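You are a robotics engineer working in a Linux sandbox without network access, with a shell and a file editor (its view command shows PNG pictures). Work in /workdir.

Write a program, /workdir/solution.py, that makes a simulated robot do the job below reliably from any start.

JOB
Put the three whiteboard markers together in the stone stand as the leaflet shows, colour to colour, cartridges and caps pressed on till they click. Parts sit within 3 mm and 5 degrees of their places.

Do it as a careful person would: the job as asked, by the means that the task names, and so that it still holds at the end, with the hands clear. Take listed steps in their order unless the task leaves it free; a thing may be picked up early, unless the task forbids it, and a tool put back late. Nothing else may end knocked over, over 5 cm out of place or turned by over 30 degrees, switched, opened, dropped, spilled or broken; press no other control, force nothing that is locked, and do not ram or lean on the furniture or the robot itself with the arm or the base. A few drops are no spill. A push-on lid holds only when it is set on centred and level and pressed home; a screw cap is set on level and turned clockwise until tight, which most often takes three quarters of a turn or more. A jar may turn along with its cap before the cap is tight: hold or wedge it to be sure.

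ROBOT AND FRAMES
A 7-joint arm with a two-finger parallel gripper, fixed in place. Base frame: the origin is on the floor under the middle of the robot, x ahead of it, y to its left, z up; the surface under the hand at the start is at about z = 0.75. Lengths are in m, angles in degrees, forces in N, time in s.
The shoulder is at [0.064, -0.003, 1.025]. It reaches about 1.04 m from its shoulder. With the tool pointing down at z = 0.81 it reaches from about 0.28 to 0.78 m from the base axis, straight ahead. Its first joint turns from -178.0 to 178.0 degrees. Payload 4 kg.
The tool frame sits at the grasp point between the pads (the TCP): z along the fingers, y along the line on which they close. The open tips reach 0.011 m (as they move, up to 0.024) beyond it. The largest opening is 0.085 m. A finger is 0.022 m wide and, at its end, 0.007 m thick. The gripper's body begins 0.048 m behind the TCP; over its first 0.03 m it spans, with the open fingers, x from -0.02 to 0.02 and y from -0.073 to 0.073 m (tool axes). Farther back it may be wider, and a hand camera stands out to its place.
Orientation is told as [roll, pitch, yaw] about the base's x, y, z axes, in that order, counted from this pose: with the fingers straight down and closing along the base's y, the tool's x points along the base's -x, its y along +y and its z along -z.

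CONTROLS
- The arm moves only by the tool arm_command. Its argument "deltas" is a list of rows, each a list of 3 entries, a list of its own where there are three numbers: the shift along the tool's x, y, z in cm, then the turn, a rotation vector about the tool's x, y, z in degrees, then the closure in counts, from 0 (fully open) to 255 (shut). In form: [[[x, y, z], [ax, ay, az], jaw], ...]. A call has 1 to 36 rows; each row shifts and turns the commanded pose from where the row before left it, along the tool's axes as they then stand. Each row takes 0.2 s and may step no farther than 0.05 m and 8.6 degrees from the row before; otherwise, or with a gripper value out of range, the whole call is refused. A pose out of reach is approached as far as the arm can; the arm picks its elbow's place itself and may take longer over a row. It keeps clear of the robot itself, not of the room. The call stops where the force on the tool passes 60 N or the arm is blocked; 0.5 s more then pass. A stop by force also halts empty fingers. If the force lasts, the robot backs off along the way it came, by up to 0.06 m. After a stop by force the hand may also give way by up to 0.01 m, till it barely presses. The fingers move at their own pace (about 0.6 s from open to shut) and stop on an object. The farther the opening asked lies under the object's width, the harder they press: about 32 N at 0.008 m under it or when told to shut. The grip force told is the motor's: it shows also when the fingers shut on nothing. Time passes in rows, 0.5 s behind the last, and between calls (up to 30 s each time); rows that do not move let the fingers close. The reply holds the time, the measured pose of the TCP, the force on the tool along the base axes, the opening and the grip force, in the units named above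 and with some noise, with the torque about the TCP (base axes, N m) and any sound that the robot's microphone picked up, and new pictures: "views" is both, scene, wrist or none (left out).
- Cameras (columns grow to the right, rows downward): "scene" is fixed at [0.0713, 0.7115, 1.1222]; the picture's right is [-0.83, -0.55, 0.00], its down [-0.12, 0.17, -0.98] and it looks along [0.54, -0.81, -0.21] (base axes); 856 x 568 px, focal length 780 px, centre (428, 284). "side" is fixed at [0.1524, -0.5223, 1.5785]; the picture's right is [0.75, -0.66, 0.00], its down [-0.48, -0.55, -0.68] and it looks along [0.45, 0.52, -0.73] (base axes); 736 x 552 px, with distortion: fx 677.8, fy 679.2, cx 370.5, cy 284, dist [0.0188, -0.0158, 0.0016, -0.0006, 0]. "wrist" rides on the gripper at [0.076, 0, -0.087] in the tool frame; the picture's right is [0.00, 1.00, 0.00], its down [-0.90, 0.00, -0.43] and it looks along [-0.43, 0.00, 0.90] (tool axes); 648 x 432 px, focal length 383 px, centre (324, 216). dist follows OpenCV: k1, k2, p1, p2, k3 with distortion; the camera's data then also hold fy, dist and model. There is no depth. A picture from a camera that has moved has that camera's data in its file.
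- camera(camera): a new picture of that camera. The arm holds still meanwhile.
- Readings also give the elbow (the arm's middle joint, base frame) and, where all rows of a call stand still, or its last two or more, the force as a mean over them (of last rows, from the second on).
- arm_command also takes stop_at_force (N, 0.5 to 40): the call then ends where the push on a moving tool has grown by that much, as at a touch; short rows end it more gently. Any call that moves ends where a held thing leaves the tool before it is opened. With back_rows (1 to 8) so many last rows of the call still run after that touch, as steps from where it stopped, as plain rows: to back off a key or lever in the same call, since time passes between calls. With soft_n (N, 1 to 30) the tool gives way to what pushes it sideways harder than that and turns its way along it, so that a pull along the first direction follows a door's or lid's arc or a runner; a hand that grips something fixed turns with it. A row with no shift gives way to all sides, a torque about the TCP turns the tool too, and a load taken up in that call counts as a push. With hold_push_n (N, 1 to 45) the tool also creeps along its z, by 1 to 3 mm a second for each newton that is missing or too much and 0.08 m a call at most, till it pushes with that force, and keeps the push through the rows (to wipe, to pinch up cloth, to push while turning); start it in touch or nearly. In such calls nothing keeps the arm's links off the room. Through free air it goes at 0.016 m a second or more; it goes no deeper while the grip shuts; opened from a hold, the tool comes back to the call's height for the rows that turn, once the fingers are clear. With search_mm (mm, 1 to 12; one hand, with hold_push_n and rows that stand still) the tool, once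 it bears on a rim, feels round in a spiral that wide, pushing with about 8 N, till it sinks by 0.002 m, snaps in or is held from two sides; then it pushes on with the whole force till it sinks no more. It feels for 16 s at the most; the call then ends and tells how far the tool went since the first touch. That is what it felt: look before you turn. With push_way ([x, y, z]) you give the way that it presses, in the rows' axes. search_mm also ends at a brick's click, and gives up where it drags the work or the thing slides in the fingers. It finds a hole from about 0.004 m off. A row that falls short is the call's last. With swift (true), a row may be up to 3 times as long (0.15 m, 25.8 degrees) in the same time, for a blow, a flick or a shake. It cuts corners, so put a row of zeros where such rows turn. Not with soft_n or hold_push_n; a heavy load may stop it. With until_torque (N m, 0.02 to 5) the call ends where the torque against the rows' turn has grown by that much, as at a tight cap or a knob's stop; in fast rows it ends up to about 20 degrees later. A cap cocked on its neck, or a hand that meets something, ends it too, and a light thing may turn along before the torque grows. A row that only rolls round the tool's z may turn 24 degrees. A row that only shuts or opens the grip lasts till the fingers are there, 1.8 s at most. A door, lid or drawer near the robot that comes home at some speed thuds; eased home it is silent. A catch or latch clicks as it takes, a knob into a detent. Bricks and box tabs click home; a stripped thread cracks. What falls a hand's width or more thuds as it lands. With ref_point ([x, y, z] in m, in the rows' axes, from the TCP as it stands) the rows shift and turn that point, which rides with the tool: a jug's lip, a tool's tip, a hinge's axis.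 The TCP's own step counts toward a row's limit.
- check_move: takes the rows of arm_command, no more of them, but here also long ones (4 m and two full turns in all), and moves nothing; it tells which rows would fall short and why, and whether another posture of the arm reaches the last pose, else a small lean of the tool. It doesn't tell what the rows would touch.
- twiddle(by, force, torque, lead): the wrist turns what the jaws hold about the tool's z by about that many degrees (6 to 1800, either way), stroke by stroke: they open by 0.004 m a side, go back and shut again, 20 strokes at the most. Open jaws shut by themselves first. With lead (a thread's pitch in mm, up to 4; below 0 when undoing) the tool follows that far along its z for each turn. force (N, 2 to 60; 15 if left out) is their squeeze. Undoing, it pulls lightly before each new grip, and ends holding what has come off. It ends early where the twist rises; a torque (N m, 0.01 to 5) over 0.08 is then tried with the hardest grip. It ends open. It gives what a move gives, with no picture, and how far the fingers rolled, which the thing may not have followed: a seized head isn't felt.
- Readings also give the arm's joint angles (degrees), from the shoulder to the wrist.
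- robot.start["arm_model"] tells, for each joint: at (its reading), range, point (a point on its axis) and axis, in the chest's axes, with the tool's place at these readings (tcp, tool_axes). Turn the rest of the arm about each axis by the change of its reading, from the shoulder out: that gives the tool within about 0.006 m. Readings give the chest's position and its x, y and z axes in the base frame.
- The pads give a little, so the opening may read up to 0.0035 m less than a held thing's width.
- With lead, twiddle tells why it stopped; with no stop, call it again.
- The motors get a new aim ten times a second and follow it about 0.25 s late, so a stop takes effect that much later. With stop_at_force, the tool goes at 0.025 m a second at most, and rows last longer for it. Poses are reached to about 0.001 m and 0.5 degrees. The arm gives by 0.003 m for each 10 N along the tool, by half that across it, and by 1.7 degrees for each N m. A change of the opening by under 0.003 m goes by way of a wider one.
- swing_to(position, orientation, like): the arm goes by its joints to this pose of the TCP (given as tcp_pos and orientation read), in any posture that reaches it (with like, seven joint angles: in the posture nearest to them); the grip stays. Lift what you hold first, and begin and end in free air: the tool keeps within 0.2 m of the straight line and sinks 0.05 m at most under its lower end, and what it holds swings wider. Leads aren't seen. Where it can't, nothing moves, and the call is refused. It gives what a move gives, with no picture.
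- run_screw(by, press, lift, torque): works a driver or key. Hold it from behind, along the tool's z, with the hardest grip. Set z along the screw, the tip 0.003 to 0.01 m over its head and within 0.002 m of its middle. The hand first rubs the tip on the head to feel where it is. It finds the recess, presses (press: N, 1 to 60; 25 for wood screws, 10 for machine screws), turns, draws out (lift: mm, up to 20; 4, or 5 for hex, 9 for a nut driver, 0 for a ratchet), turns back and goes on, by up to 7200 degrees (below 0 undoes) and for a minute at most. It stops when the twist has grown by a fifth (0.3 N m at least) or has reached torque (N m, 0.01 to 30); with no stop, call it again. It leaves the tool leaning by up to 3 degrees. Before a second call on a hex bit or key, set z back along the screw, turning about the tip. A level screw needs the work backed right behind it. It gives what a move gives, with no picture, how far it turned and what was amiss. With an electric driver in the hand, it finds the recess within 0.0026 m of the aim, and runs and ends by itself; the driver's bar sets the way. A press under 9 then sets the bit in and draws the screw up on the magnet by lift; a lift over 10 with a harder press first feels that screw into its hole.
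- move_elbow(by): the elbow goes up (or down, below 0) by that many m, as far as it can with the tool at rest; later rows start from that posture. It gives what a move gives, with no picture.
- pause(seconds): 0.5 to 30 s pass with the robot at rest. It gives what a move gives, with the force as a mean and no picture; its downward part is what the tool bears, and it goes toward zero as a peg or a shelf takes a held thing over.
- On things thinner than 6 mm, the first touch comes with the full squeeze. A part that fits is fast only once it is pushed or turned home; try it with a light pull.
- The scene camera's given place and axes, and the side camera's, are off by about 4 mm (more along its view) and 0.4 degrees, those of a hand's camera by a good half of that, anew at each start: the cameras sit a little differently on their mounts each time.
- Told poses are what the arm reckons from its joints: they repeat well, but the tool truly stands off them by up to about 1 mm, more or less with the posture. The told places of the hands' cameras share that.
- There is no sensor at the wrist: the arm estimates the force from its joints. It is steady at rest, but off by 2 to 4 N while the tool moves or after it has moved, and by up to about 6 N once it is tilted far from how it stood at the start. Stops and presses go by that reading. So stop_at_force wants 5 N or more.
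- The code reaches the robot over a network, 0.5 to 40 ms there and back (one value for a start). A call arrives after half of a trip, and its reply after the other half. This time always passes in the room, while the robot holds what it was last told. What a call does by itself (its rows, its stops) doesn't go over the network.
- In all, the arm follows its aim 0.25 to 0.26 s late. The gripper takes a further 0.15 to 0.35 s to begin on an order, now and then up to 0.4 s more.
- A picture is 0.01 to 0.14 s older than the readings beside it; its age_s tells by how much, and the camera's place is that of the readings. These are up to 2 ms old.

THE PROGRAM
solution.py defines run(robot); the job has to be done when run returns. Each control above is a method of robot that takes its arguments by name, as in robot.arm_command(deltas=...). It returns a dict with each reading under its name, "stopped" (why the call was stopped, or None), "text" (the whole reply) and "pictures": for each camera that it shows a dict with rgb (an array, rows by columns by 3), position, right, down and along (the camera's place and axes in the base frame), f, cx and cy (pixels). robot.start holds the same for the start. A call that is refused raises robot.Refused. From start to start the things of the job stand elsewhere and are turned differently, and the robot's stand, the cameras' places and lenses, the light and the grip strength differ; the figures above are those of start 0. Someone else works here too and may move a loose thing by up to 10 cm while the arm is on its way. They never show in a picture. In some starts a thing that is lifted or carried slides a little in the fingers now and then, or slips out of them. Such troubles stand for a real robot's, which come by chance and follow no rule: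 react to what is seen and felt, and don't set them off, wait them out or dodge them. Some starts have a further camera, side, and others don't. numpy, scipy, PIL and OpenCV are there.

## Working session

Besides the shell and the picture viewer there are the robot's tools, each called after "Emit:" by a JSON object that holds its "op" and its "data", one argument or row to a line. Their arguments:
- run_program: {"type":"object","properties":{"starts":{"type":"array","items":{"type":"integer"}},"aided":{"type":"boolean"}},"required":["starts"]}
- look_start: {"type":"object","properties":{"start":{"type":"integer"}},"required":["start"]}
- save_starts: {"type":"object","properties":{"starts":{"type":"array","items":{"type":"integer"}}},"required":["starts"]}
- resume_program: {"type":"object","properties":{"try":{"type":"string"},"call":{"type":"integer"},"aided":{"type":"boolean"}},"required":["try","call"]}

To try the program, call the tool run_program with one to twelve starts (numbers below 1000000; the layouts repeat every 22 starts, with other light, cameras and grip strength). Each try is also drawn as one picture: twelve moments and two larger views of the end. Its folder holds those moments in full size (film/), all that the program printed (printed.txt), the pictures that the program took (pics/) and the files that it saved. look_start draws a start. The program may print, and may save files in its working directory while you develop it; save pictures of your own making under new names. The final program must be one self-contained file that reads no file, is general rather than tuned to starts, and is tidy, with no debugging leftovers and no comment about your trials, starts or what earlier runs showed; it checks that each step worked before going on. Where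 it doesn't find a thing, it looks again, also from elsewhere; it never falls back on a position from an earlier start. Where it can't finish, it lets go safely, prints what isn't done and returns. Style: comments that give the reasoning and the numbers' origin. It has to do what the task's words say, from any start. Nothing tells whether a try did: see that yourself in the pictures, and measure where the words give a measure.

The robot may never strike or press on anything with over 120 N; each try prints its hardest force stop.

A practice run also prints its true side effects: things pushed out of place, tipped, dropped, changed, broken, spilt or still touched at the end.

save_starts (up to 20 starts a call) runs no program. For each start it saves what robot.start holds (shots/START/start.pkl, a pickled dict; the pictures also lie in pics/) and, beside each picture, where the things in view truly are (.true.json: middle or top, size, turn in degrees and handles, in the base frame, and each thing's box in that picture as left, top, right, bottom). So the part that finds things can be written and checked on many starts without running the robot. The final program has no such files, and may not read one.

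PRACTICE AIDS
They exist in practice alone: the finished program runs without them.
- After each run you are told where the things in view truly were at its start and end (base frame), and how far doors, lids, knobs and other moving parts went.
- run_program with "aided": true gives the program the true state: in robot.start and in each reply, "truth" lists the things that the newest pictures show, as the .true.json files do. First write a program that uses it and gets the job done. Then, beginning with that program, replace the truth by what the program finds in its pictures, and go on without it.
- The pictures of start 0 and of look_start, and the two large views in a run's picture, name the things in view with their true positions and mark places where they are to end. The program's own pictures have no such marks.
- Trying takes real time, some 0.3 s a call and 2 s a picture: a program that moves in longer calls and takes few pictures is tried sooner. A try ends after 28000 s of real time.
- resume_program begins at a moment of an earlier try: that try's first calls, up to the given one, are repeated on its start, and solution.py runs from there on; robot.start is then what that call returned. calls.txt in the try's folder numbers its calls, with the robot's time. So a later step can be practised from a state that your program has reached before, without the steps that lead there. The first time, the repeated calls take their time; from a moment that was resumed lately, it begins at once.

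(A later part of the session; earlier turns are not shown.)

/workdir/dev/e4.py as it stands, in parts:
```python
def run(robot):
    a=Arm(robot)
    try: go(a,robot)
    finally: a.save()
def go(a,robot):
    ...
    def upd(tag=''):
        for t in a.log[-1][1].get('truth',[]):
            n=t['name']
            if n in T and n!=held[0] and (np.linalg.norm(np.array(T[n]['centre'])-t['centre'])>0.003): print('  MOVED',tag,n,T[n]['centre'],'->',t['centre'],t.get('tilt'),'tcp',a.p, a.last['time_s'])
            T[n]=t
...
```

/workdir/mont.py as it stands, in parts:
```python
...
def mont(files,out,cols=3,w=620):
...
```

```bash
cd /workdir
cat > dev/slips.py <<'E'
import sys,re,numpy as np
for d in sys.argv[1:]:
    print('==',d); cur=None; seq=[]
    def flush():
        if seq:
            r=np.array([s[1] for s in seq]); t=[s[2] for s in seq]
            if np.ptp(r,axis=0).max()>=3 or max(t)>=2 or min(s[3] for s in seq)<0.01: print(cur,' | '.join(f'{s[0]} {s[1]} t{s[2]} g{s[3]}' for s in seq), seq[0][4])
    for l in open(d+'/printed.txt'):
        if 'bead' in l or 'bottle' in l or 'pen cap' in l: continue
        if re.match(r'^(black|red|blue)',l): flush(); seq=[]; cur=l.strip()
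        m=re.match(r'\s+(\w+) rel mm \[(.*)\] tilt (\d+) gap (\S+) (\S+)',l)
        if m: seq.append((m[1],[int(float(x)) for x in m[2].split()],int(m[3]),float(m[4]),m[5]))
        elif 'MOVED' in l or 'cmd' in l or ('heard' in l and 'snap' not in l): print('   ',cur,l.strip()[:200])
    flush()
E
python3 dev/slips.py runs/008*
```

```text
== runs/008_start1
    black ribbed cap MOVED  empty gel pen [0.934, -0.389, 0.755] -> [0.932, -0.409, 0.755] 89 tcp [ 0.6702 -0.314   0.9544] 155.8
    black ribbed cap MOVED  empty gel pen [0.932, -0.409, 0.755] -> [0.934, -0.389, 0.755] 89 tcp [ 0.6702 -0.314   0.9544] 155.8
    black ribbed cap MOVED  empty gel pen [0.934, -0.389, 0.755] -> [0.932, -0.409, 0.755] 89 tcp [ 0.6702 -0.314   0.9544] 155.8
    black ribbed cap MOVED  empty gel pen [0.932, -0.409, 0.755] -> [0.934, -0.389, 0.755] 89 tcp [ 0.6891 -0.3138  0.955 ] 157.3
    black ribbed cap MOVED  empty gel pen [0.934, -0.389, 0.755] -> [0.932, -0.409, 0.755] 89 tcp [ 0.6891 -0.3138  0.955 ] 157.3
    black ribbed cap MOVED  empty gel pen [0.932, -0.409, 0.755] -> [0.934, -0.389, 0.755] 89 tcp [ 0.6897 -0.3138  0.8418] 158.6
    black ribbed cap MOVED  empty gel pen [0.934, -0.389, 0.755] -> [0.932, -0.409, 0.755] 89 tcp [ 0.6897 -0.3138  0.8418] 158.6
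    black ribbed cap MOVED  empty gel pen [0.932, -0.409, 0.755] -> [0.934, -0.389, 0.755] 89 tcp [ 0.6897 -0.3138  0.8418] 158.6
    black ribbed cap MOVED  empty gel pen [0.934, -0.389, 0.755] -> [0.932, -0.409, 0.755] 89 tcp [ 0.6897 -0.3138  0.8418] 158.6
    black ribbed cap MOVED  empty gel pen [0.932, -0.409, 0.755] -> [0.934, -0.389, 0.755] 89 tcp [ 0.6897 -0.3142  0.8001] 160.8
    black ribbed cap MOVED  empty gel pen [0.934, -0.389, 0.755] -> [0.932, -0.409, 0.755] 89 tcp [ 0.6897 -0.3142  0.8001] 160.8
    black ribbed cap MOVED  empty gel pen [0.932, -0.409, 0.755] -> [0.934, -0.389, 0.755] 89 tcp [ 0.6897 -0.3142  0.8001] 161.9
    black ribbed cap MOVED  empty gel pen [0.934, -0.389, 0.755] -> [0.932, -0.409, 0.755] 89 tcp [ 0.6897 -0.3142  0.8001] 161.9
    black ribbed cap MOVED  empty gel pen [0.932, -0.409, 0.755] -> [0.934, -0.389, 0.755] 89 tcp [ 0.6897 -0.3142  0.8001] 162.6
    black ribbed cap MOVED  empty gel pen [0.934, -0.389, 0.755] -> [0.932, -0.409, 0.755] 89 tcp [ 0.6897 -0.3142  0.8001] 162.6
    black ribbed cap MOVED  empty gel pen [0.932, -0.409, 0.755] -> [0.934, -0.389, 0.755] 89 tcp [ 0.6897 -0.3142  0.8001] 162.6
    black ribbed cap MOVED  empty gel pen [0.934, -0.389, 0.755] -> [0.932, -0.409, 0.755] 89 tcp [ 0.6897 -0.3142  0.8001] 162.6
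    black ribbed cap MOVED  empty gel pen [0.932, -0.409, 0.755] -> [0.934, -0.389, 0.755] 89 tcp [ 0.6895 -0.3144  0.8407] 164.2
    black ribbed cap MOVED  empty gel pen [0.934, -0.389, 0.755] -> [0.932, -0.409, 0.755] 89 tcp [ 0.6895 -0.3144  0.8407] 164.2
    black ribbed cap MOVED  empty gel pen [0.932, -0.409, 0.755] -> [0.934, -0.389, 0.755] 89 tcp [ 0.6889 -0.3136  0.9514] 165.3
    black ribbed cap MOVED  empty gel pen [0.934, -0.389, 0.755] -> [0.932, -0.409, 0.755] 89 tcp [ 0.6889 -0.3136  0.9514] 165.3
blue ribbed cap gripped [3, -1, -19] t0 g0.0185 | lifted [3, 0, -19] t0 g0.0179 | high [3, 0, -19] t0 g0.0179 | across [3, 0, -21] t2 g0.0179 | held [3, 0, -21] t2 g0.0179 | in [3, 0, -20] t2 g0.0179 40.8
== runs/008_start2
== runs/008_start3
    red ribbed cap MOVED  red ink cartridge [0.649, -0.02, 0.842] -> [0.646, -0.02, 0.842] 5 tcp [ 0.7357 -0.0197  0.8207] 173.2
    blue ribbed cap MOVED  red ink cartridge [0.646, -0.02, 0.842] -> [0.651, -0.02, 0.842] 0 tcp [ 0.7332 -0.0191  0.9492] 175.0
== runs/008_start6
    black ink cartridge MOVED  empty gel pen [0.984, -0.339, 0.755] -> [0.982, -0.359, 0.755] 89 tcp [ 0.6685 -0.2391  0.9553] 91.6
    black ink cartridge MOVED  empty gel pen [0.982, -0.359, 0.755] -> [0.984, -0.339, 0.755] 89 tcp [ 0.6685 -0.2391  0.9553] 91.6
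    black ink cartridge MOVED  empty gel pen [0.984, -0.339, 0.755] -> [0.982, -0.359, 0.755] 89 tcp [ 0.6685 -0.2391  0.9553] 91.6
    black ink cartridge MOVED  empty gel pen [0.982, -0.359, 0.755] -> [0.984, -0.339, 0.755] 89 tcp [ 0.6879 -0.2401  0.9547] 93.7
    black ink cartridge MOVED  empty gel pen [0.984, -0.339, 0.755] -> [0.982, -0.359, 0.755] 89 tcp [ 0.6879 -0.2401  0.9547] 93.7
    black ink cartridge MOVED  empty gel pen [0.982, -0.359, 0.755] -> [0.984, -0.339, 0.755] 89 tcp [ 0.6876 -0.2401  0.9158] 94.6
    black ink cartridge MOVED  empty gel pen [0.984, -0.339, 0.755] -> [0.982, -0.359, 0.755] 89 tcp [ 0.6876 -0.2401  0.9158] 94.6
    black ink cartridge MOVED  empty gel pen [0.982, -0.359, 0.755] -> [0.984, -0.339, 0.755] 89 tcp [ 0.6876 -0.2401  0.9158] 94.6
    black ink cartridge MOVED  empty gel pen [0.984, -0.339, 0.755] -> [0.982, -0.359, 0.755] 89 tcp [ 0.6876 -0.2401  0.9158] 94.6
    black ink cartridge MOVED  empty gel pen [0.982, -0.359, 0.755] -> [0.984, -0.339, 0.755] 89 tcp [ 0.6878 -0.24    0.8696] 97.0
    black ink cartridge MOVED  empty gel pen [0.984, -0.339, 0.755] -> [0.982, -0.359, 0.755] 89 tcp [ 0.6878 -0.24    0.8696] 97.0
    black ink cartridge MOVED  empty gel pen [0.982, -0.359, 0.755] -> [0.984, -0.339, 0.755] 89 tcp [ 0.6879 -0.24    0.8698] 98.3
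    black ink cartridge MOVED  empty gel pen [0.984, -0.339, 0.755] -> [0.982, -0.359, 0.755] 89 tcp [ 0.6879 -0.24    0.8698] 98.3
    black ink cartridge MOVED  empty gel pen [0.982, -0.359, 0.755] -> [0.984, -0.339, 0.755] 89 tcp [ 0.6879 -0.24    0.8698] 99.1
    black ink cartridge MOVED  empty gel pen [0.984, -0.339, 0.755] -> [0.982, -0.359, 0.755] 89 tcp [ 0.6879 -0.24    0.8698] 99.1
    black ink cartridge MOVED  empty gel pen [0.982, -0.359, 0.755] -> [0.984, -0.339, 0.755] 89 tcp [ 0.6879 -0.24    0.8698] 99.1
    black ink cartridge MOVED  empty gel pen [0.984, -0.339, 0.755] -> [0.982, -0.359, 0.755] 89 tcp [ 0.6879 -0.24    0.8698] 99.1
    black ink cartridge MOVED  empty gel pen [0.982, -0.359, 0.755] -> [0.984, -0.339, 0.755] 89 tcp [ 0.6878 -0.2403  0.9102] 100.7
    black ink cartridge MOVED  empty gel pen [0.984, -0.339, 0.755] -> [0.982, -0.359, 0.755] 89 tcp [ 0.6878 -0.2403  0.9102] 100.7
    black ink cartridge MOVED  empty gel pen [0.982, -0.359, 0.755] -> [0.984, -0.339, 0.755] 89 tcp [ 0.6881 -0.2404  0.9961] 101.8
    black ink cartridge MOVED  empty gel pen [0.984, -0.339, 0.755] -> [0.982, -0.359, 0.755] 89 tcp [ 0.6881 -0.2404  0.9961] 101.8
    red ink cartridge MOVED  empty gel pen [0.982, -0.359, 0.755] -> [0.984, -0.339, 0.755] 89 tcp [ 0.6682 -0.13    0.9552] 117.1
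    blue ink cartridge MOVED  empty gel pen [0.984, -0.339, 0.755] -> [0.982, -0.359, 0.755] 89 tcp [ 0.6878 -0.185   0.9964] 150.3
    black ribbed cap MOVED  empty gel pen [0.982, -0.359, 0.755] -> [0.984, -0.339, 0.755] 89 tcp [ 0.7014 -0.1209  0.9551] 163.3
    black ribbed cap MOVED  empty gel pen [0.984, -0.339, 0.755] -> [0.982, -0.359, 0.755] 89 tcp [ 0.7215 -0.1203  0.9555] 164.6
    black ribbed cap MOVED  empty gel pen [0.982, -0.359, 0.755] -> [0.984, -0.339, 0.755] 89 tcp [ 0.7219 -0.1216  0.8423] 165.7
    black ribbed cap MOVED  empty gel pen [0.984, -0.339, 0.755] -> [0.982, -0.359, 0.755] 89 tcp [ 0.7213 -0.1211  0.9522] 173.1
== runs/008_start7
    black ribbed cap MOVED  empty gel pen [0.932, -0.359, 0.755] -> [0.934, -0.339, 0.755] 89 tcp [ 0.7053 -0.3295  0.9553] 161.0
    black ribbed cap MOVED  empty gel pen [0.934, -0.339, 0.755] -> [0.932, -0.359, 0.755] 89 tcp [ 0.7053 -0.3295  0.9553] 161.0
    black ribbed cap MOVED  empty gel pen [0.932, -0.359, 0.755] -> [0.934, -0.339, 0.755] 89 tcp [ 0.7053 -0.3295  0.9553] 161.0
    black ribbed cap MOVED  empty gel pen [0.934, -0.339, 0.755] -> [0.932, -0.359, 0.755] 89 tcp [ 0.7252 -0.3289  0.9549] 162.2
    black ribbed cap MOVED  empty gel pen [0.932, -0.359, 0.755] -> [0.934, -0.339, 0.755] 89 tcp [ 0.7247 -0.3294  0.8338] 163.7
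    black ribbed cap MOVED  empty gel pen [0.934, -0.339, 0.755] -> [0.932, -0.359, 0.755] 89 tcp [ 0.7247 -0.3294  0.8338] 163.7
    black ribbed cap MOVED  empty gel pen [0.932, -0.359, 0.755] -> [0.934, -0.339, 0.755] 89 tcp [ 0.7247 -0.3294  0.8338] 163.7
    black ribbed cap MOVED  empty gel pen [0.934, -0.339, 0.755] -> [0.932, -0.359, 0.755] 89 tcp [ 0.7243 -0.3291  0.7916] 166.0
    black ribbed cap MOVED  empty gel pen [0.932, -0.359, 0.755] -> [0.934, -0.339, 0.755] 89 tcp [ 0.7243 -0.3291  0.7916] 166.0
    black ribbed cap MOVED  empty gel pen [0.934, -0.339, 0.755] -> [0.932, -0.359, 0.755] 89 tcp [ 0.7242 -0.329   0.7914] 167.2
    black ribbed cap MOVED  empty gel pen [0.932, -0.359, 0.755] -> [0.934, -0.339, 0.755] 89 tcp [ 0.7242 -0.329   0.7914] 167.2
    black ribbed cap MOVED  empty gel pen [0.934, -0.339, 0.755] -> [0.932, -0.359, 0.755] 89 tcp [ 0.7242 -0.329   0.7915] 167.9
    black ribbed cap MOVED  empty gel pen [0.932, -0.359, 0.755] -> [0.934, -0.339, 0.755] 89 tcp [ 0.7242 -0.329   0.7915] 167.9
    black ribbed cap MOVED  empty gel pen [0.934, -0.339, 0.755] -> [0.932, -0.359, 0.755] 89 tcp [ 0.7242 -0.329   0.7915] 167.9
    black ribbed cap MOVED  empty gel pen [0.932, -0.359, 0.755] -> [0.934, -0.339, 0.755] 89 tcp [ 0.7242 -0.329   0.7915] 167.9
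    black ribbed cap MOVED  empty gel pen [0.934, -0.339, 0.755] -> [0.932, -0.359, 0.755] 89 tcp [ 0.7244 -0.3295  0.8315] 169.5
    black ribbed cap MOVED  empty gel pen [0.932, -0.359, 0.755] -> [0.934, -0.339, 0.755] 89 tcp [ 0.7244 -0.3295  0.8315] 169.5
    black ribbed cap MOVED  empty gel pen [0.934, -0.339, 0.755] -> [0.932, -0.359, 0.755] 89 tcp [ 0.7247 -0.3287  0.9513] 170.8
== runs/008_start8
```

```bash
cd /workdir; cat > dev/data.py <<'E'
import pickle,glob,numpy as np,cv2
def load(d): return pickle.load(open(d+'/log.pkl','rb'))
def pics(d,pref,cam='wrist'):
    return [(t,r) for t,r in load(d) if t.startswith(pref) and cam in r.get('pictures',{})]
def bgr(r,cam='wrist'): return np.ascontiguousarray(r['pictures'][cam]['rgb'][...,::-1])
E
python3 - <<'E'
import sys; sys.path.insert(0,'dev')
from data import *; from mont import mont
ims=[]
for s in (2,3,6,7,8):
    d=f'runs/008_start{s}'
    ims+= [bgr(r) for t,r in pics(d,'find')]+[bgr(r) for t,r in pics(d,'survey')][::2]
    l=pics(d,'lying')
    ims.append(bgr(l[0][1]) if l else bgr(pics(d,'over black rib')[0][1]))
mont(ims,'pics/m1.png',4,486)
E
sed -i "s/if n in T and n!=held\[0\]/if n in T and n!=held[0] and any(w in n for w in ('marker','ribbed','ink cart','pad'))/" dev/e4.py
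sed -i "s/^def run(robot):/def run(robot):\n    import sys; sys.stdout=open('out.txt','w')/; s/finally: a.save()/finally: a.save(); sys.stdout.flush()/" dev/e4.py
sed -i "s#/printed.txt#/out.txt#" dev/slips.py; cat dev/lib0.py dev/e4.py > solution.py
```

```text
(no output)
```

View /workdir/pics/m1.png

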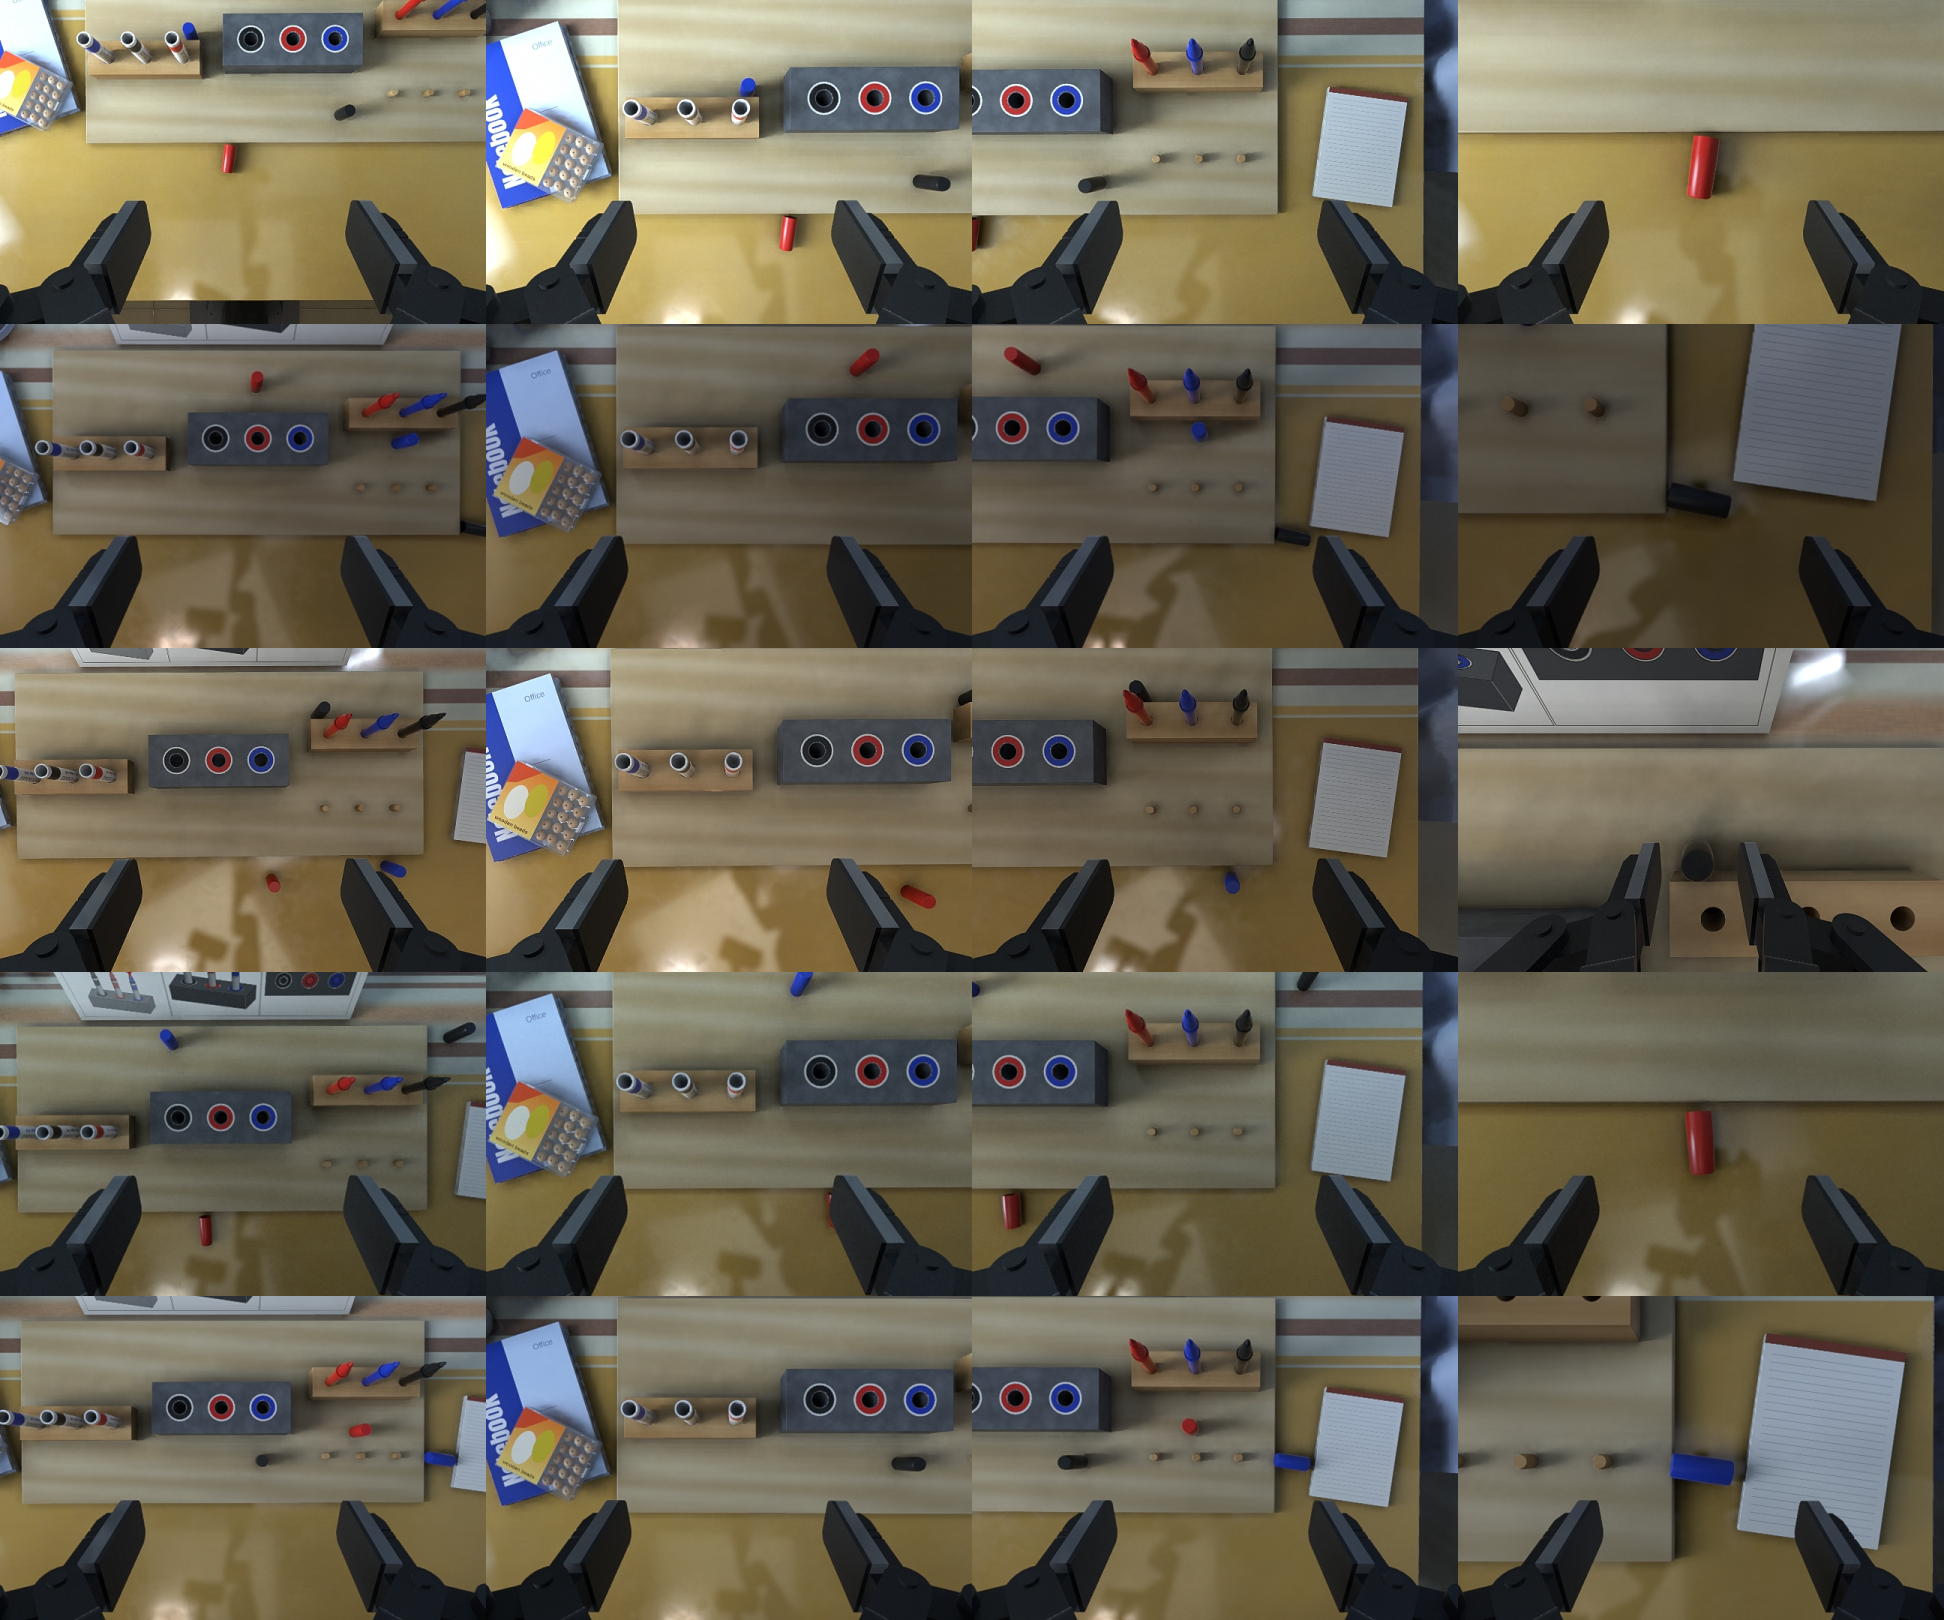

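Emit:
{"op": "run_program", "data": {
  "starts": [32,38,26,27,31,33,34,36],
  "aided": true
}}

```text
start 32: the program ran to its end; ended at 206 s after 184 calls; force stops 0; side effects: none; picture: runs/009_start32/film.png
truly, at the start (base frame, m): black marker barrel middle [0.63, 0.195, 0.806], turned -90.0 degrees; red marker barrel middle [0.63, 0.14, 0.806], turned -90.0 degrees; blue marker barrel middle [0.63, 0.25, 0.806], turned -90.0 degrees; black ink cartridge middle [0.69, -0.29, 0.817], turned -90.0 degrees; black ribbed cap middle [0.63, -0.247, 0.781], turned 171.0 degrees; red ink cartridge middle [0.69, -0.18, 0.817], turned -90.0 degrees; red ribbed cap middle [0.737, -0.362, 0.759], turned -2.0 degrees; blue ink cartridge middle [0.69, -0.235, 0.817], turned -90.0 degrees; blue ribbed cap middle [0.746, 0.087, 0.781], turned 41.0 degrees; wooden bead middle [0.536, 0.358, 0.771], turned -90.0 degrees; wooden bead middle [0.55, 0.351, 0.771], turned -65.0 degrees; wooden bead middle [0.545, 0.371, 0.771], turned 35.0 degrees; wooden bead middle [0.565, 0.344, 0.771], turned -40.0 degrees; wooden bead middle [0.559, 0.364, 0.771], turned 60.0 degrees; wooden bead middle [0.579, 0.337, 0.771], turned -14.0 degrees; wooden bead middle [0.55, 0.385, 0.771], turned 160.0 degrees
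truly, at the end (base frame, m): black marker barrel middle [0.65, 0.04, 0.816], turned -90.0 degrees; red marker barrel middle [0.649, -0.02, 0.816], turned -90.0 degrees; blue marker barrel middle [0.649, -0.08, 0.816], turned -90.0 degrees; black ink cartridge middle [0.65, 0.04, 0.842], turned -90.0 degrees; black ribbed cap middle [0.65, 0.04, 0.889], turned 171.0 degrees; red ink cartridge middle [0.649, -0.02, 0.842], turned -90.0 degrees; red ribbed cap middle [0.737, -0.362, 0.759], turned -2.0 degrees; blue ink cartridge middle [0.649, -0.08, 0.842], turned -90.0 degrees; blue ribbed cap middle [0.649, -0.08, 0.889], turned 42.0 degrees; stone marker stand middle [0.65, -0.02, 0.78], turned -90.0 degrees; marker work board middle [0.65, -0.02, 0.768], turned -90.0 degrees; marker leaflet middle [0.902, -0.01, 0.883], turned -90.0 degrees; scribble pad middle [0.595, -0.45, 0.754], turned -98.0 degrees; binder clip lever middle [0.926, -0.355, 0.761], turned to -0.0 degrees (shut 0.0, open 38.0); binder clip middle [0.919, -0.353, 0.754], turned -102.0 degrees
truly, parts that move: binder clip lever turns from 0 (shut) to 38 (open) degrees: -0 at the start, -0 to -0 on the way, -0 at the end

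start 38: the program ran to its end; ended at 203 s after 184 calls; force stops 0; side effects: none; picture: runs/009_start38/film.png
truly, at the start (base frame, m): black marker barrel middle [0.58, 0.445, 0.806], turned -90.0 degrees; red marker barrel middle [0.58, 0.39, 0.806], turned -90.0 degrees; blue marker barrel middle [0.58, 0.5, 0.806], turned -90.0 degrees; black ink cartridge middle [0.64, -0.04, 0.817], turned -90.0 degrees; black ribbed cap middle [0.714, -0.001, 0.781], turned 140.0 degrees; red ink cartridge middle [0.64, 0.07, 0.817], turned -90.0 degrees; red ribbed cap middle [0.458, -0.114, 0.759], turned -18.0 degrees; blue ink cartridge middle [0.64, 0.015, 0.817], turned -90.0 degrees; blue ribbed cap middle [0.489, 0.066, 0.781], turned 28.0 degrees; scribble pad middle [0.545, -0.2, 0.754], turned -98.0 degrees; stone marker stand middle [0.6, 0.23, 0.78], turned -90.0 degrees; paper drawer middle [0.389, 0.052, 0.649], slid to 0.0 (shut 0.0, open 0.3); marker work board middle [0.6, 0.23, 0.768], turned -90.0 degrees
truly, at the end (base frame, m): black marker barrel middle [0.601, 0.289, 0.816], turned -91.0 degrees; red marker barrel middle [0.6, 0.229, 0.816], turned -75.0 degrees; blue marker barrel middle [0.6, 0.169, 0.816], turned -92.0 degrees; black ink cartridge middle [0.601, 0.289, 0.842], turned -72.0 degrees; black ribbed cap middle [0.601, 0.289, 0.889], turned 140.0 degrees; red ink cartridge middle [0.6, 0.229, 0.842], turned -90.0 degrees; red ribbed cap middle [0.456, -0.113, 0.759], turned -18.0 degrees; blue ink cartridge middle [0.6, 0.169, 0.842], turned -104.0 degrees; blue ribbed cap middle [0.6, 0.169, 0.889], turned 14.0 degrees; stone marker stand middle [0.6, 0.23, 0.78], turned -90.0 degrees; marker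 work board middle [0.6, 0.23, 0.768], turned -90.0 degrees; marker leaflet middle [0.852, 0.24, 0.883], turned -90.0 degrees; paper drawer middle [0.389, 0.052, 0.649], slid to 0.0 (shut 0.0, open 0.3); scribble pad middle [0.545, -0.2, 0.754], turned -98.0 degrees; binder clip middle [0.869, -0.103, 0.754], turned -102.0 degrees
truly, parts that move: paper drawer slides from 0 (shut) to 300 (open) mm: 0 at the start, 0 to 0 on the way, 0 at the end; binder clip lever turns from 0 (shut) to 38 (open) degrees: -0 at the start, -0 to -0 on the way, -0 at the end

start 26: the program ran to its end; ended at 218 s after 200 calls; force stops 0; side effects: none; picture: runs/009_start26/film.png
truly, at the start (base frame, m): black marker barrel middle [0.68, 0.095, 0.806], turned -90.0 degrees; red marker barrel middle [0.68, 0.04, 0.806], turned -90.0 degrees; blue marker barrel middle [0.68, 0.15, 0.806], turned -90.0 degrees; black ink cartridge middle [0.74, -0.39, 0.817], turned -90.0 degrees; black ribbed cap middle [0.675, -0.35, 0.781], turned 121.0 degrees; red ink cartridge middle [0.74, -0.28, 0.817], turned -90.0 degrees; red ribbed cap middle [0.578, -0.356, 0.781], turned 36.0 degrees; blue ink cartridge middle [0.74, -0.335, 0.817], turned -90.0 degrees; blue ribbed cap middle [0.562, -0.466, 0.772], turned -160.0 degrees; wooden bead middle [0.586, 0.258, 0.771], turned -90.0 degrees; wooden bead middle [0.6, 0.251, 0.771], turned -65.0 degrees; wooden bead middle [0.595, 0.271, 0.771], turned 35.0 degrees; wooden bead middle [0.615, 0.244, 0.771], turned -40.0 degrees; wooden bead middle [0.609, 0.264, 0.771], turned 60.0 degrees; wooden bead middle [0.629, 0.237, 0.771], turned -14.0 degrees; wooden bead middle [0.6, 0.285, 0.771], turned 160.0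 degrees
truly, at the end (base frame, m): black marker barrel middle [0.701, -0.061, 0.816], turned -90.0 degrees; red marker barrel middle [0.7, -0.121, 0.816], turned -90.0 degrees; blue marker barrel middle [0.699, -0.18, 0.816], turned -90.0 degrees; black ink cartridge middle [0.701, -0.061, 0.842], turned -90.0 degrees; black ribbed cap middle [0.701, -0.061, 0.889], turned 121.0 degrees; red ink cartridge middle [0.7, -0.121, 0.842], turned -90.0 degrees; red ribbed cap middle [0.7, -0.121, 0.889], turned 36.0 degrees; blue ink cartridge middle [0.699, -0.18, 0.842], turned -90.0 degrees; blue ribbed cap middle [0.7, -0.18, 0.89], turned -161.0 degrees; stone marker stand middle [0.7, -0.12, 0.78], turned -90.0 degrees; marker work board middle [0.7, -0.12, 0.768], turned -90.0 degrees; marker leaflet middle [0.952, -0.11, 0.883], turned -90.0 degrees; paper drawer middle [0.489, -0.298, 0.649], slid to 0.0 (shut 0.0, open 0.3); scribble pad middle [0.645, -0.55, 0.754], turned -98.0 degrees; binder clip lever middle [0.976, -0.455, 0.761], turned to -0.0 degrees (shut 0.0, open 38.0); binder clip middle [0.969, -0.453, 0.754], turned -102.0 degrees
truly, parts that move: paper drawer slides from 0 (shut) to 300 (open) mm: 0 at the start, 0 to 0 on the way, 0 at the end; binder clip lever turns from 0 (shut) to 38 (open) degrees: -0 at the start, -0 to -0 on the way, -0 at the end

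start 27: the program ran to its end; ended at 225 s after 200 calls; force stops 0; side effects: none; picture: runs/009_start27/film.png
truly, at the start (base frame, m): black marker barrel middle [0.58, 0.145, 0.806], turned -90.0 degrees; red marker barrel middle [0.58, 0.09, 0.806], turned -90.0 degrees; blue marker barrel middle [0.58, 0.2, 0.806], turned -90.0 degrees; black ink cartridge middle [0.64, -0.34, 0.817], turned -90.0 degrees; black ribbed cap middle [0.725, -0.208, 0.781], turned -6.0 degrees; red ink cartridge middle [0.64, -0.23, 0.817], turned -90.0 degrees; red ribbed cap middle [0.581, -0.376, 0.781], turned 164.0 degrees; blue ink cartridge middle [0.64, -0.285, 0.817], turned -90.0 degrees; blue ribbed cap middle [0.52, -0.017, 0.781], turned 68.0 degrees; stone marker stand middle [0.6, -0.07, 0.78], turned -90.0 degrees; marker work board middle [0.6, -0.07, 0.768], turned -90.0 degrees; paper drawer middle [0.389, -0.248, 0.649], slid to 0.0 (shut 0.0, open 0.3)
truly, at the end (base frame, m): black marker barrel middle [0.6, -0.01, 0.816], turned -90.0 degrees; red marker barrel middle [0.599, -0.07, 0.816], turned -90.0 degrees; blue marker barrel middle [0.6, -0.13, 0.816], turned -89.0 degrees; black ink cartridge middle [0.6, -0.01, 0.842], turned -90.0 degrees; black ribbed cap middle [0.6, -0.01, 0.889], turned -7.0 degrees; red ink cartridge middle [0.599, -0.07, 0.842], turned -90.0 degrees; red ribbed cap middle [0.599, -0.07, 0.889], turned 165.0 degrees; blue ink cartridge middle [0.6, -0.13, 0.842], turned -89.0 degrees; blue ribbed cap middle [0.6, -0.13, 0.889], turned 69.0 degrees; stone marker stand middle [0.6, -0.07, 0.78], turned -90.0 degrees; marker work board middle [0.6, -0.07, 0.768], turned -90.0 degrees; marker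 leaflet middle [0.852, -0.06, 0.883], turned -90.0 degrees; paper drawer middle [0.389, -0.248, 0.649], slid to 0.0 (shut 0.0, open 0.3); scribble pad middle [0.545, -0.5, 0.754], turned -98.0 degrees; binder clip middle [0.869, -0.403, 0.754], turned -102.0 degrees
truly, parts that move: paper drawer slides from 0 (shut) to 300 (open) mm: 0 at the start, 0 to 0 on the way, 0 at the end; binder clip lever turns from 0 (shut) to 38 (open) degrees: -0 at the start, -0 to -0 on the way, -0 at the end

start 31: the program ran to its end; ended at 232 s after 200 calls; force stops 0; side effects: none; picture: runs/009_start31/film.png
truly, at the start (base frame, m): black marker barrel middle [0.68, 0.195, 0.806], turned -90.0 degrees; red marker barrel middle [0.68, 0.14, 0.806], turned -90.0 degrees; blue marker barrel middle [0.68, 0.25, 0.806], turned -90.0 degrees; black ink cartridge middle [0.74, -0.29, 0.817], turned -90.0 degrees; black ribbed cap middle [0.694, -0.363, 0.772], turned 50.0 degrees; red ink cartridge middle [0.74, -0.18, 0.817], turned -90.0 degrees; red ribbed cap middle [0.523, -0.274, 0.772], turned 112.0 degrees; blue ink cartridge middle [0.74, -0.235, 0.817], turned -90.0 degrees; blue ribbed cap middle [0.663, -0.209, 0.781], turned -80.0 degrees; stone marker stand middle [0.7, -0.02, 0.78], turned -90.0 degrees; marker work board middle [0.7, -0.02, 0.768], turned -90.0 degrees; paper drawer middle [0.489, -0.198, 0.649], slid to 0.0 (shut 0.0, open 0.3); wooden bead middle [0.643, 0.33, 0.771], turned 10.0 degrees
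truly, at the end (base frame, m): black marker barrel middle [0.699, 0.04, 0.816], turned -91.0 degrees; red marker barrel middle [0.7, -0.02, 0.816], turned -90.0 degrees; blue marker barrel middle [0.699, -0.08, 0.816], turned -89.0 degrees; black ink cartridge middle [0.699, 0.04, 0.842], turned -91.0 degrees; black ribbed cap middle [0.699, 0.04, 0.889], turned 49.0 degrees; red ink cartridge middle [0.7, -0.02, 0.842], turned -90.0 degrees; red ribbed cap middle [0.7, -0.02, 0.89], turned 112.0 degrees; blue ink cartridge middle [0.699, -0.08, 0.842], turned -89.0 degrees; blue ribbed cap middle [0.699, -0.08, 0.889], turned -79.0 degrees; stone marker stand middle [0.7, -0.02, 0.78], turned -90.0 degrees; marker work board middle [0.7, -0.02, 0.768], turned -90.0 degrees; marker leaflet middle [0.952, -0.01, 0.883], turned -90.0 degrees; paper drawer middle [0.489, -0.198, 0.649], slid to 0.0 (shut 0.0, open 0.3); scribble pad middle [0.645, -0.45, 0.754], turned -98.0 degrees; binder clip middle [0.969, -0.353, 0.754], turned -102.0 degrees
truly, parts that move: paper drawer slides from 0 (shut) to 300 (open) mm: 0 at the start, 0 to 0 on the way, 0 at the end; case lid turns from 0 (shut) to 170 (open) degrees: -0 at the start, -0 to -0 on the way, -0 at the end

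start 33: the program ran to its end; ended at 209 s after 186 calls; force stops 0; side effects: none; picture: runs/009_start33/film.png
truly, at the start (base frame, m): black marker barrel middle [0.63, 0.195, 0.806], turned -90.0 degrees; red marker barrel middle [0.63, 0.14, 0.806], turned -90.0 degrees; blue marker barrel middle [0.63, 0.25, 0.806], turned -90.0 degrees; black ink cartridge middle [0.69, -0.29, 0.817], turned -90.0 degrees; black ribbed cap middle [0.727, -0.076, 0.781], turned 62.0 degrees; red ink cartridge middle [0.69, -0.18, 0.817], turned -90.0 degrees; red ribbed cap middle [0.584, 0.089, 0.781], turned -112.0 degrees; blue ink cartridge middle [0.69, -0.235, 0.817], turned -90.0 degrees; blue ribbed cap middle [0.557, 0.151, 0.781], turned 166.0 degrees; wooden bead middle [0.593, 0.33, 0.771], turned 10.0 degrees; wooden bead middle [0.579, 0.337, 0.771], turned -14.0 degrees; wooden bead middle [0.565, 0.344, 0.771], turned -40.0 degrees; wooden bead middle [0.55, 0.351, 0.771], turned -65.0 degrees; wooden bead middle [0.536, 0.358, 0.771], turned -90.0 degrees; wooden bead middle [0.601, 0.343, 0.771], turned 135.0 degrees; wooden bead middle [0.588, 0.35, 0.771], turned 109.0 degrees
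truly, at the end (base frame, m): black marker barrel middle [0.65, 0.04, 0.816], turned -90.0 degrees; red marker barrel middle [0.65, -0.02, 0.816], turned -90.0 degrees; blue marker barrel middle [0.65, -0.08, 0.816], turned -90.0 degrees; black ink cartridge middle [0.65, 0.04, 0.842], turned -89.0 degrees; black ribbed cap middle [0.727, -0.076, 0.781], turned 62.0 degrees; red ink cartridge middle [0.65, -0.02, 0.842], turned -90.0 degrees; red ribbed cap middle [0.65, -0.02, 0.889], turned -112.0 degrees; blue ink cartridge middle [0.65, -0.08, 0.842], turned -90.0 degrees; blue ribbed cap middle [0.65, -0.08, 0.889], turned 166.0 degrees; stone marker stand middle [0.65, -0.02, 0.78], turned -90.0 degrees; marker work board middle [0.65, -0.02, 0.768], turned -90.0 degrees; marker leaflet middle [0.902, -0.01, 0.883], turned -90.0 degrees; scribble pad middle [0.595, -0.45, 0.754], turned -98.0 degrees; binder clip middle [0.919, -0.353, 0.754], turned -102.0 degrees

start 34: the program ran to its end; ended at 221 s after 200 calls; force stops 0; side effects: none; picture: runs/009_start34/film.png
truly, at the start (base frame, m): black marker barrel middle [0.68, 0.245, 0.806], turned -90.0 degrees; red marker barrel middle [0.68, 0.19, 0.806], turned -90.0 degrees; blue marker barrel middle [0.68, 0.3, 0.806], turned -90.0 degrees; black ink cartridge middle [0.74, -0.24, 0.817], turned -90.0 degrees; black ribbed cap middle [0.68, -0.248, 0.781], turned -81.0 degrees; red ink cartridge middle [0.74, -0.13, 0.817], turned -90.0 degrees; red ribbed cap middle [0.602, -0.082, 0.781], turned -37.0 degrees; blue ink cartridge middle [0.74, -0.185, 0.817], turned -90.0 degrees; blue ribbed cap middle [0.775, -0.222, 0.781], turned 68.0 degrees; wooden bead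 middle [0.586, 0.408, 0.771], turned -90.0 degrees; wooden bead middle [0.6, 0.401, 0.771], turned -65.0 degrees; wooden bead middle [0.615, 0.394, 0.771], turned -40.0 degrees; wooden bead middle [0.629, 0.387, 0.771], turned -14.0 degrees; wooden bead middle [0.643, 0.38, 0.771], turned 10.0 degrees; wooden bead middle [0.595, 0.421, 0.771], turned 35.0 degrees; wooden bead middle [0.609, 0.414, 0.771], turned 60.0 degrees
truly, at the end (base frame, m): black marker barrel middle [0.701, 0.09, 0.816], turned -78.0 degrees; red marker barrel middle [0.701, 0.03, 0.816], turned -89.0 degrees; blue marker barrel middle [0.701, -0.031, 0.816], turned -89.0 degrees; black ink cartridge middle [0.701, 0.09, 0.842], turned -90.0 degrees; black ribbed cap middle [0.701, 0.09, 0.889], turned -78.0 degrees; red ink cartridge middle [0.701, 0.03, 0.842], turned -90.0 degrees; red ribbed cap middle [0.701, 0.03, 0.889], turned -38.0 degrees; blue ink cartridge middle [0.701, -0.031, 0.842], turned -89.0 degrees; blue ribbed cap middle [0.701, -0.031, 0.889], turned 69.0 degrees; stone marker stand middle [0.7, 0.03, 0.78], turned -90.0 degrees; marker work board middle [0.7, 0.03, 0.768], turned -90.0 degrees; marker leaflet middle [0.952, 0.04, 0.883], turned -90.0 degrees; scribble pad middle [0.645, -0.4, 0.754], turned -98.0 degrees; binder clip lever middle [0.976, -0.305, 0.761], turned to -0.0 degrees (shut 0.0, open 38.0); binder clip middle [0.969, -0.303, 0.754], turned -102.0 degrees
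truly, parts that move: binder clip lever turns from 0 (shut) to 38 (open) degrees: -0 at the start, -0 to -0 on the way, -0 at the end

start 36: the program ran to its end; ended at 220 s after 200 calls; force stops 0; side effects: none; picture: runs/009_start36/film.png
truly, at the start (base frame, m): black marker barrel middle [0.58, 0.145, 0.806], turned -90.0 degrees; red marker barrel middle [0.58, 0.09, 0.806], turned -90.0 degrees; blue marker barrel middle [0.58, 0.2, 0.806], turned -90.0 degrees; black ink cartridge middle [0.64, -0.34, 0.817], turned -90.0 degrees; black ribbed cap middle [0.68, -0.293, 0.781], turned 152.0 degrees; red ink cartridge middle [0.64, -0.23, 0.817], turned -90.0 degrees; red ribbed cap middle [0.731, -0.06, 0.781], turned -26.0 degrees; blue ink cartridge middle [0.64, -0.285, 0.817], turned -90.0 degrees; blue ribbed cap middle [0.535, -0.372, 0.781], turned 17.0 degrees; wooden bead middle [0.5, 0.301, 0.771], turned -65.0 degrees; wooden bead middle [0.486, 0.308, 0.771], turned -90.0 degrees; wooden bead middle [0.515, 0.294, 0.771], turned -40.0 degrees; wooden bead middle [0.529, 0.287, 0.771], turned -14.0 degrees; wooden bead middle [0.543, 0.28, 0.771], turned 10.0 degrees; wooden bead middle [0.509, 0.314, 0.771], turned 60.0 degrees; wooden bead middle [0.495, 0.321, 0.771], turned 35.0 degrees
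truly, at the end (base frame, m): black marker barrel middle [0.6, -0.01, 0.816], turned -90.0 degrees; red marker barrel middle [0.6, -0.07, 0.816], turned -90.0 degrees; blue marker barrel middle [0.6, -0.131, 0.816], turned -91.0 degrees; black ink cartridge middle [0.6, -0.01, 0.842], turned -90.0 degrees; black ribbed cap middle [0.6, -0.01, 0.889], turned 152.0 degrees; red ink cartridge middle [0.6, -0.07, 0.842], turned -90.0 degrees; red ribbed cap middle [0.6, -0.07, 0.889], turned -25.0 degrees; blue ink cartridge middle [0.6, -0.131, 0.842], turned -90.0 degrees; blue ribbed cap middle [0.6, -0.13, 0.89], turned 17.0 degrees; stone marker stand middle [0.6, -0.07, 0.78], turned -90.0 degrees; marker work board middle [0.6, -0.07, 0.768], turned -90.0 degrees; marker leaflet middle [0.852, -0.06, 0.883], turned -90.0 degrees; paper drawer middle [0.389, -0.248, 0.649], slid to 0.0 (shut 0.0, open 0.3); scribble pad middle [0.545, -0.5, 0.754], turned -98.0 degrees; binder clip lever middle [0.876, -0.405, 0.761], turned to -0.0 degrees (shut 0.0, open 38.0); binder clip middle [0.869, -0.403, 0.754], turned -102.0 degrees
truly, parts that move: paper drawer slides from 0 (shut) to 300 (open) mm: 0 at the start, 0 to 0 on the way, 0 at the end; binder clip lever turns from 0 (shut) to 38 (open) degrees: -0 at the start, -0 to -0 on the way, -0 at the end
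```

```bash
cd /workdir; python3 dev/slips.py runs/009* | cut -c1-260 | head -50
```

```text
== runs/009_start26
== runs/009_start27
== runs/009_start31
== runs/009_start32
== runs/009_start33
== runs/009_start34
== runs/009_start36
== runs/009_start38
blue ink cartridge gripped [3, 0, -52] t0 g0.0135 | lifted [2, 0, -53] t0 g0.0135 | high [3, 0, -52] t0 g0.0135 | across [2, 0, -55] t0 g0.0132 | held [2, -1, -54] t0 g0.0132 | in [2, -1, -54] t1 g0.0132 28.5
```

```bash
cd /workdir
python3 - <<'E'
import sys; sys.path.insert(0,'dev')
from data import *; from mont import mont
ims=[]
for d in ('008_start3','009_start38','008_start2'):
    d='runs/'+d
    for t in ('over black marker','held black marker','over black ink','gripped black ink','held black ink','held blue ink','held blue rib'):
        l=pics(d,t)
        im=bgr(l[0][1])[215:365,274:374]
        ims.append(np.clip(255*(im/255.)**0.75,0,255).astype('u1'))
mont(ims,'pics/m1.png',7,280)
E
```

```text
(no output)
```

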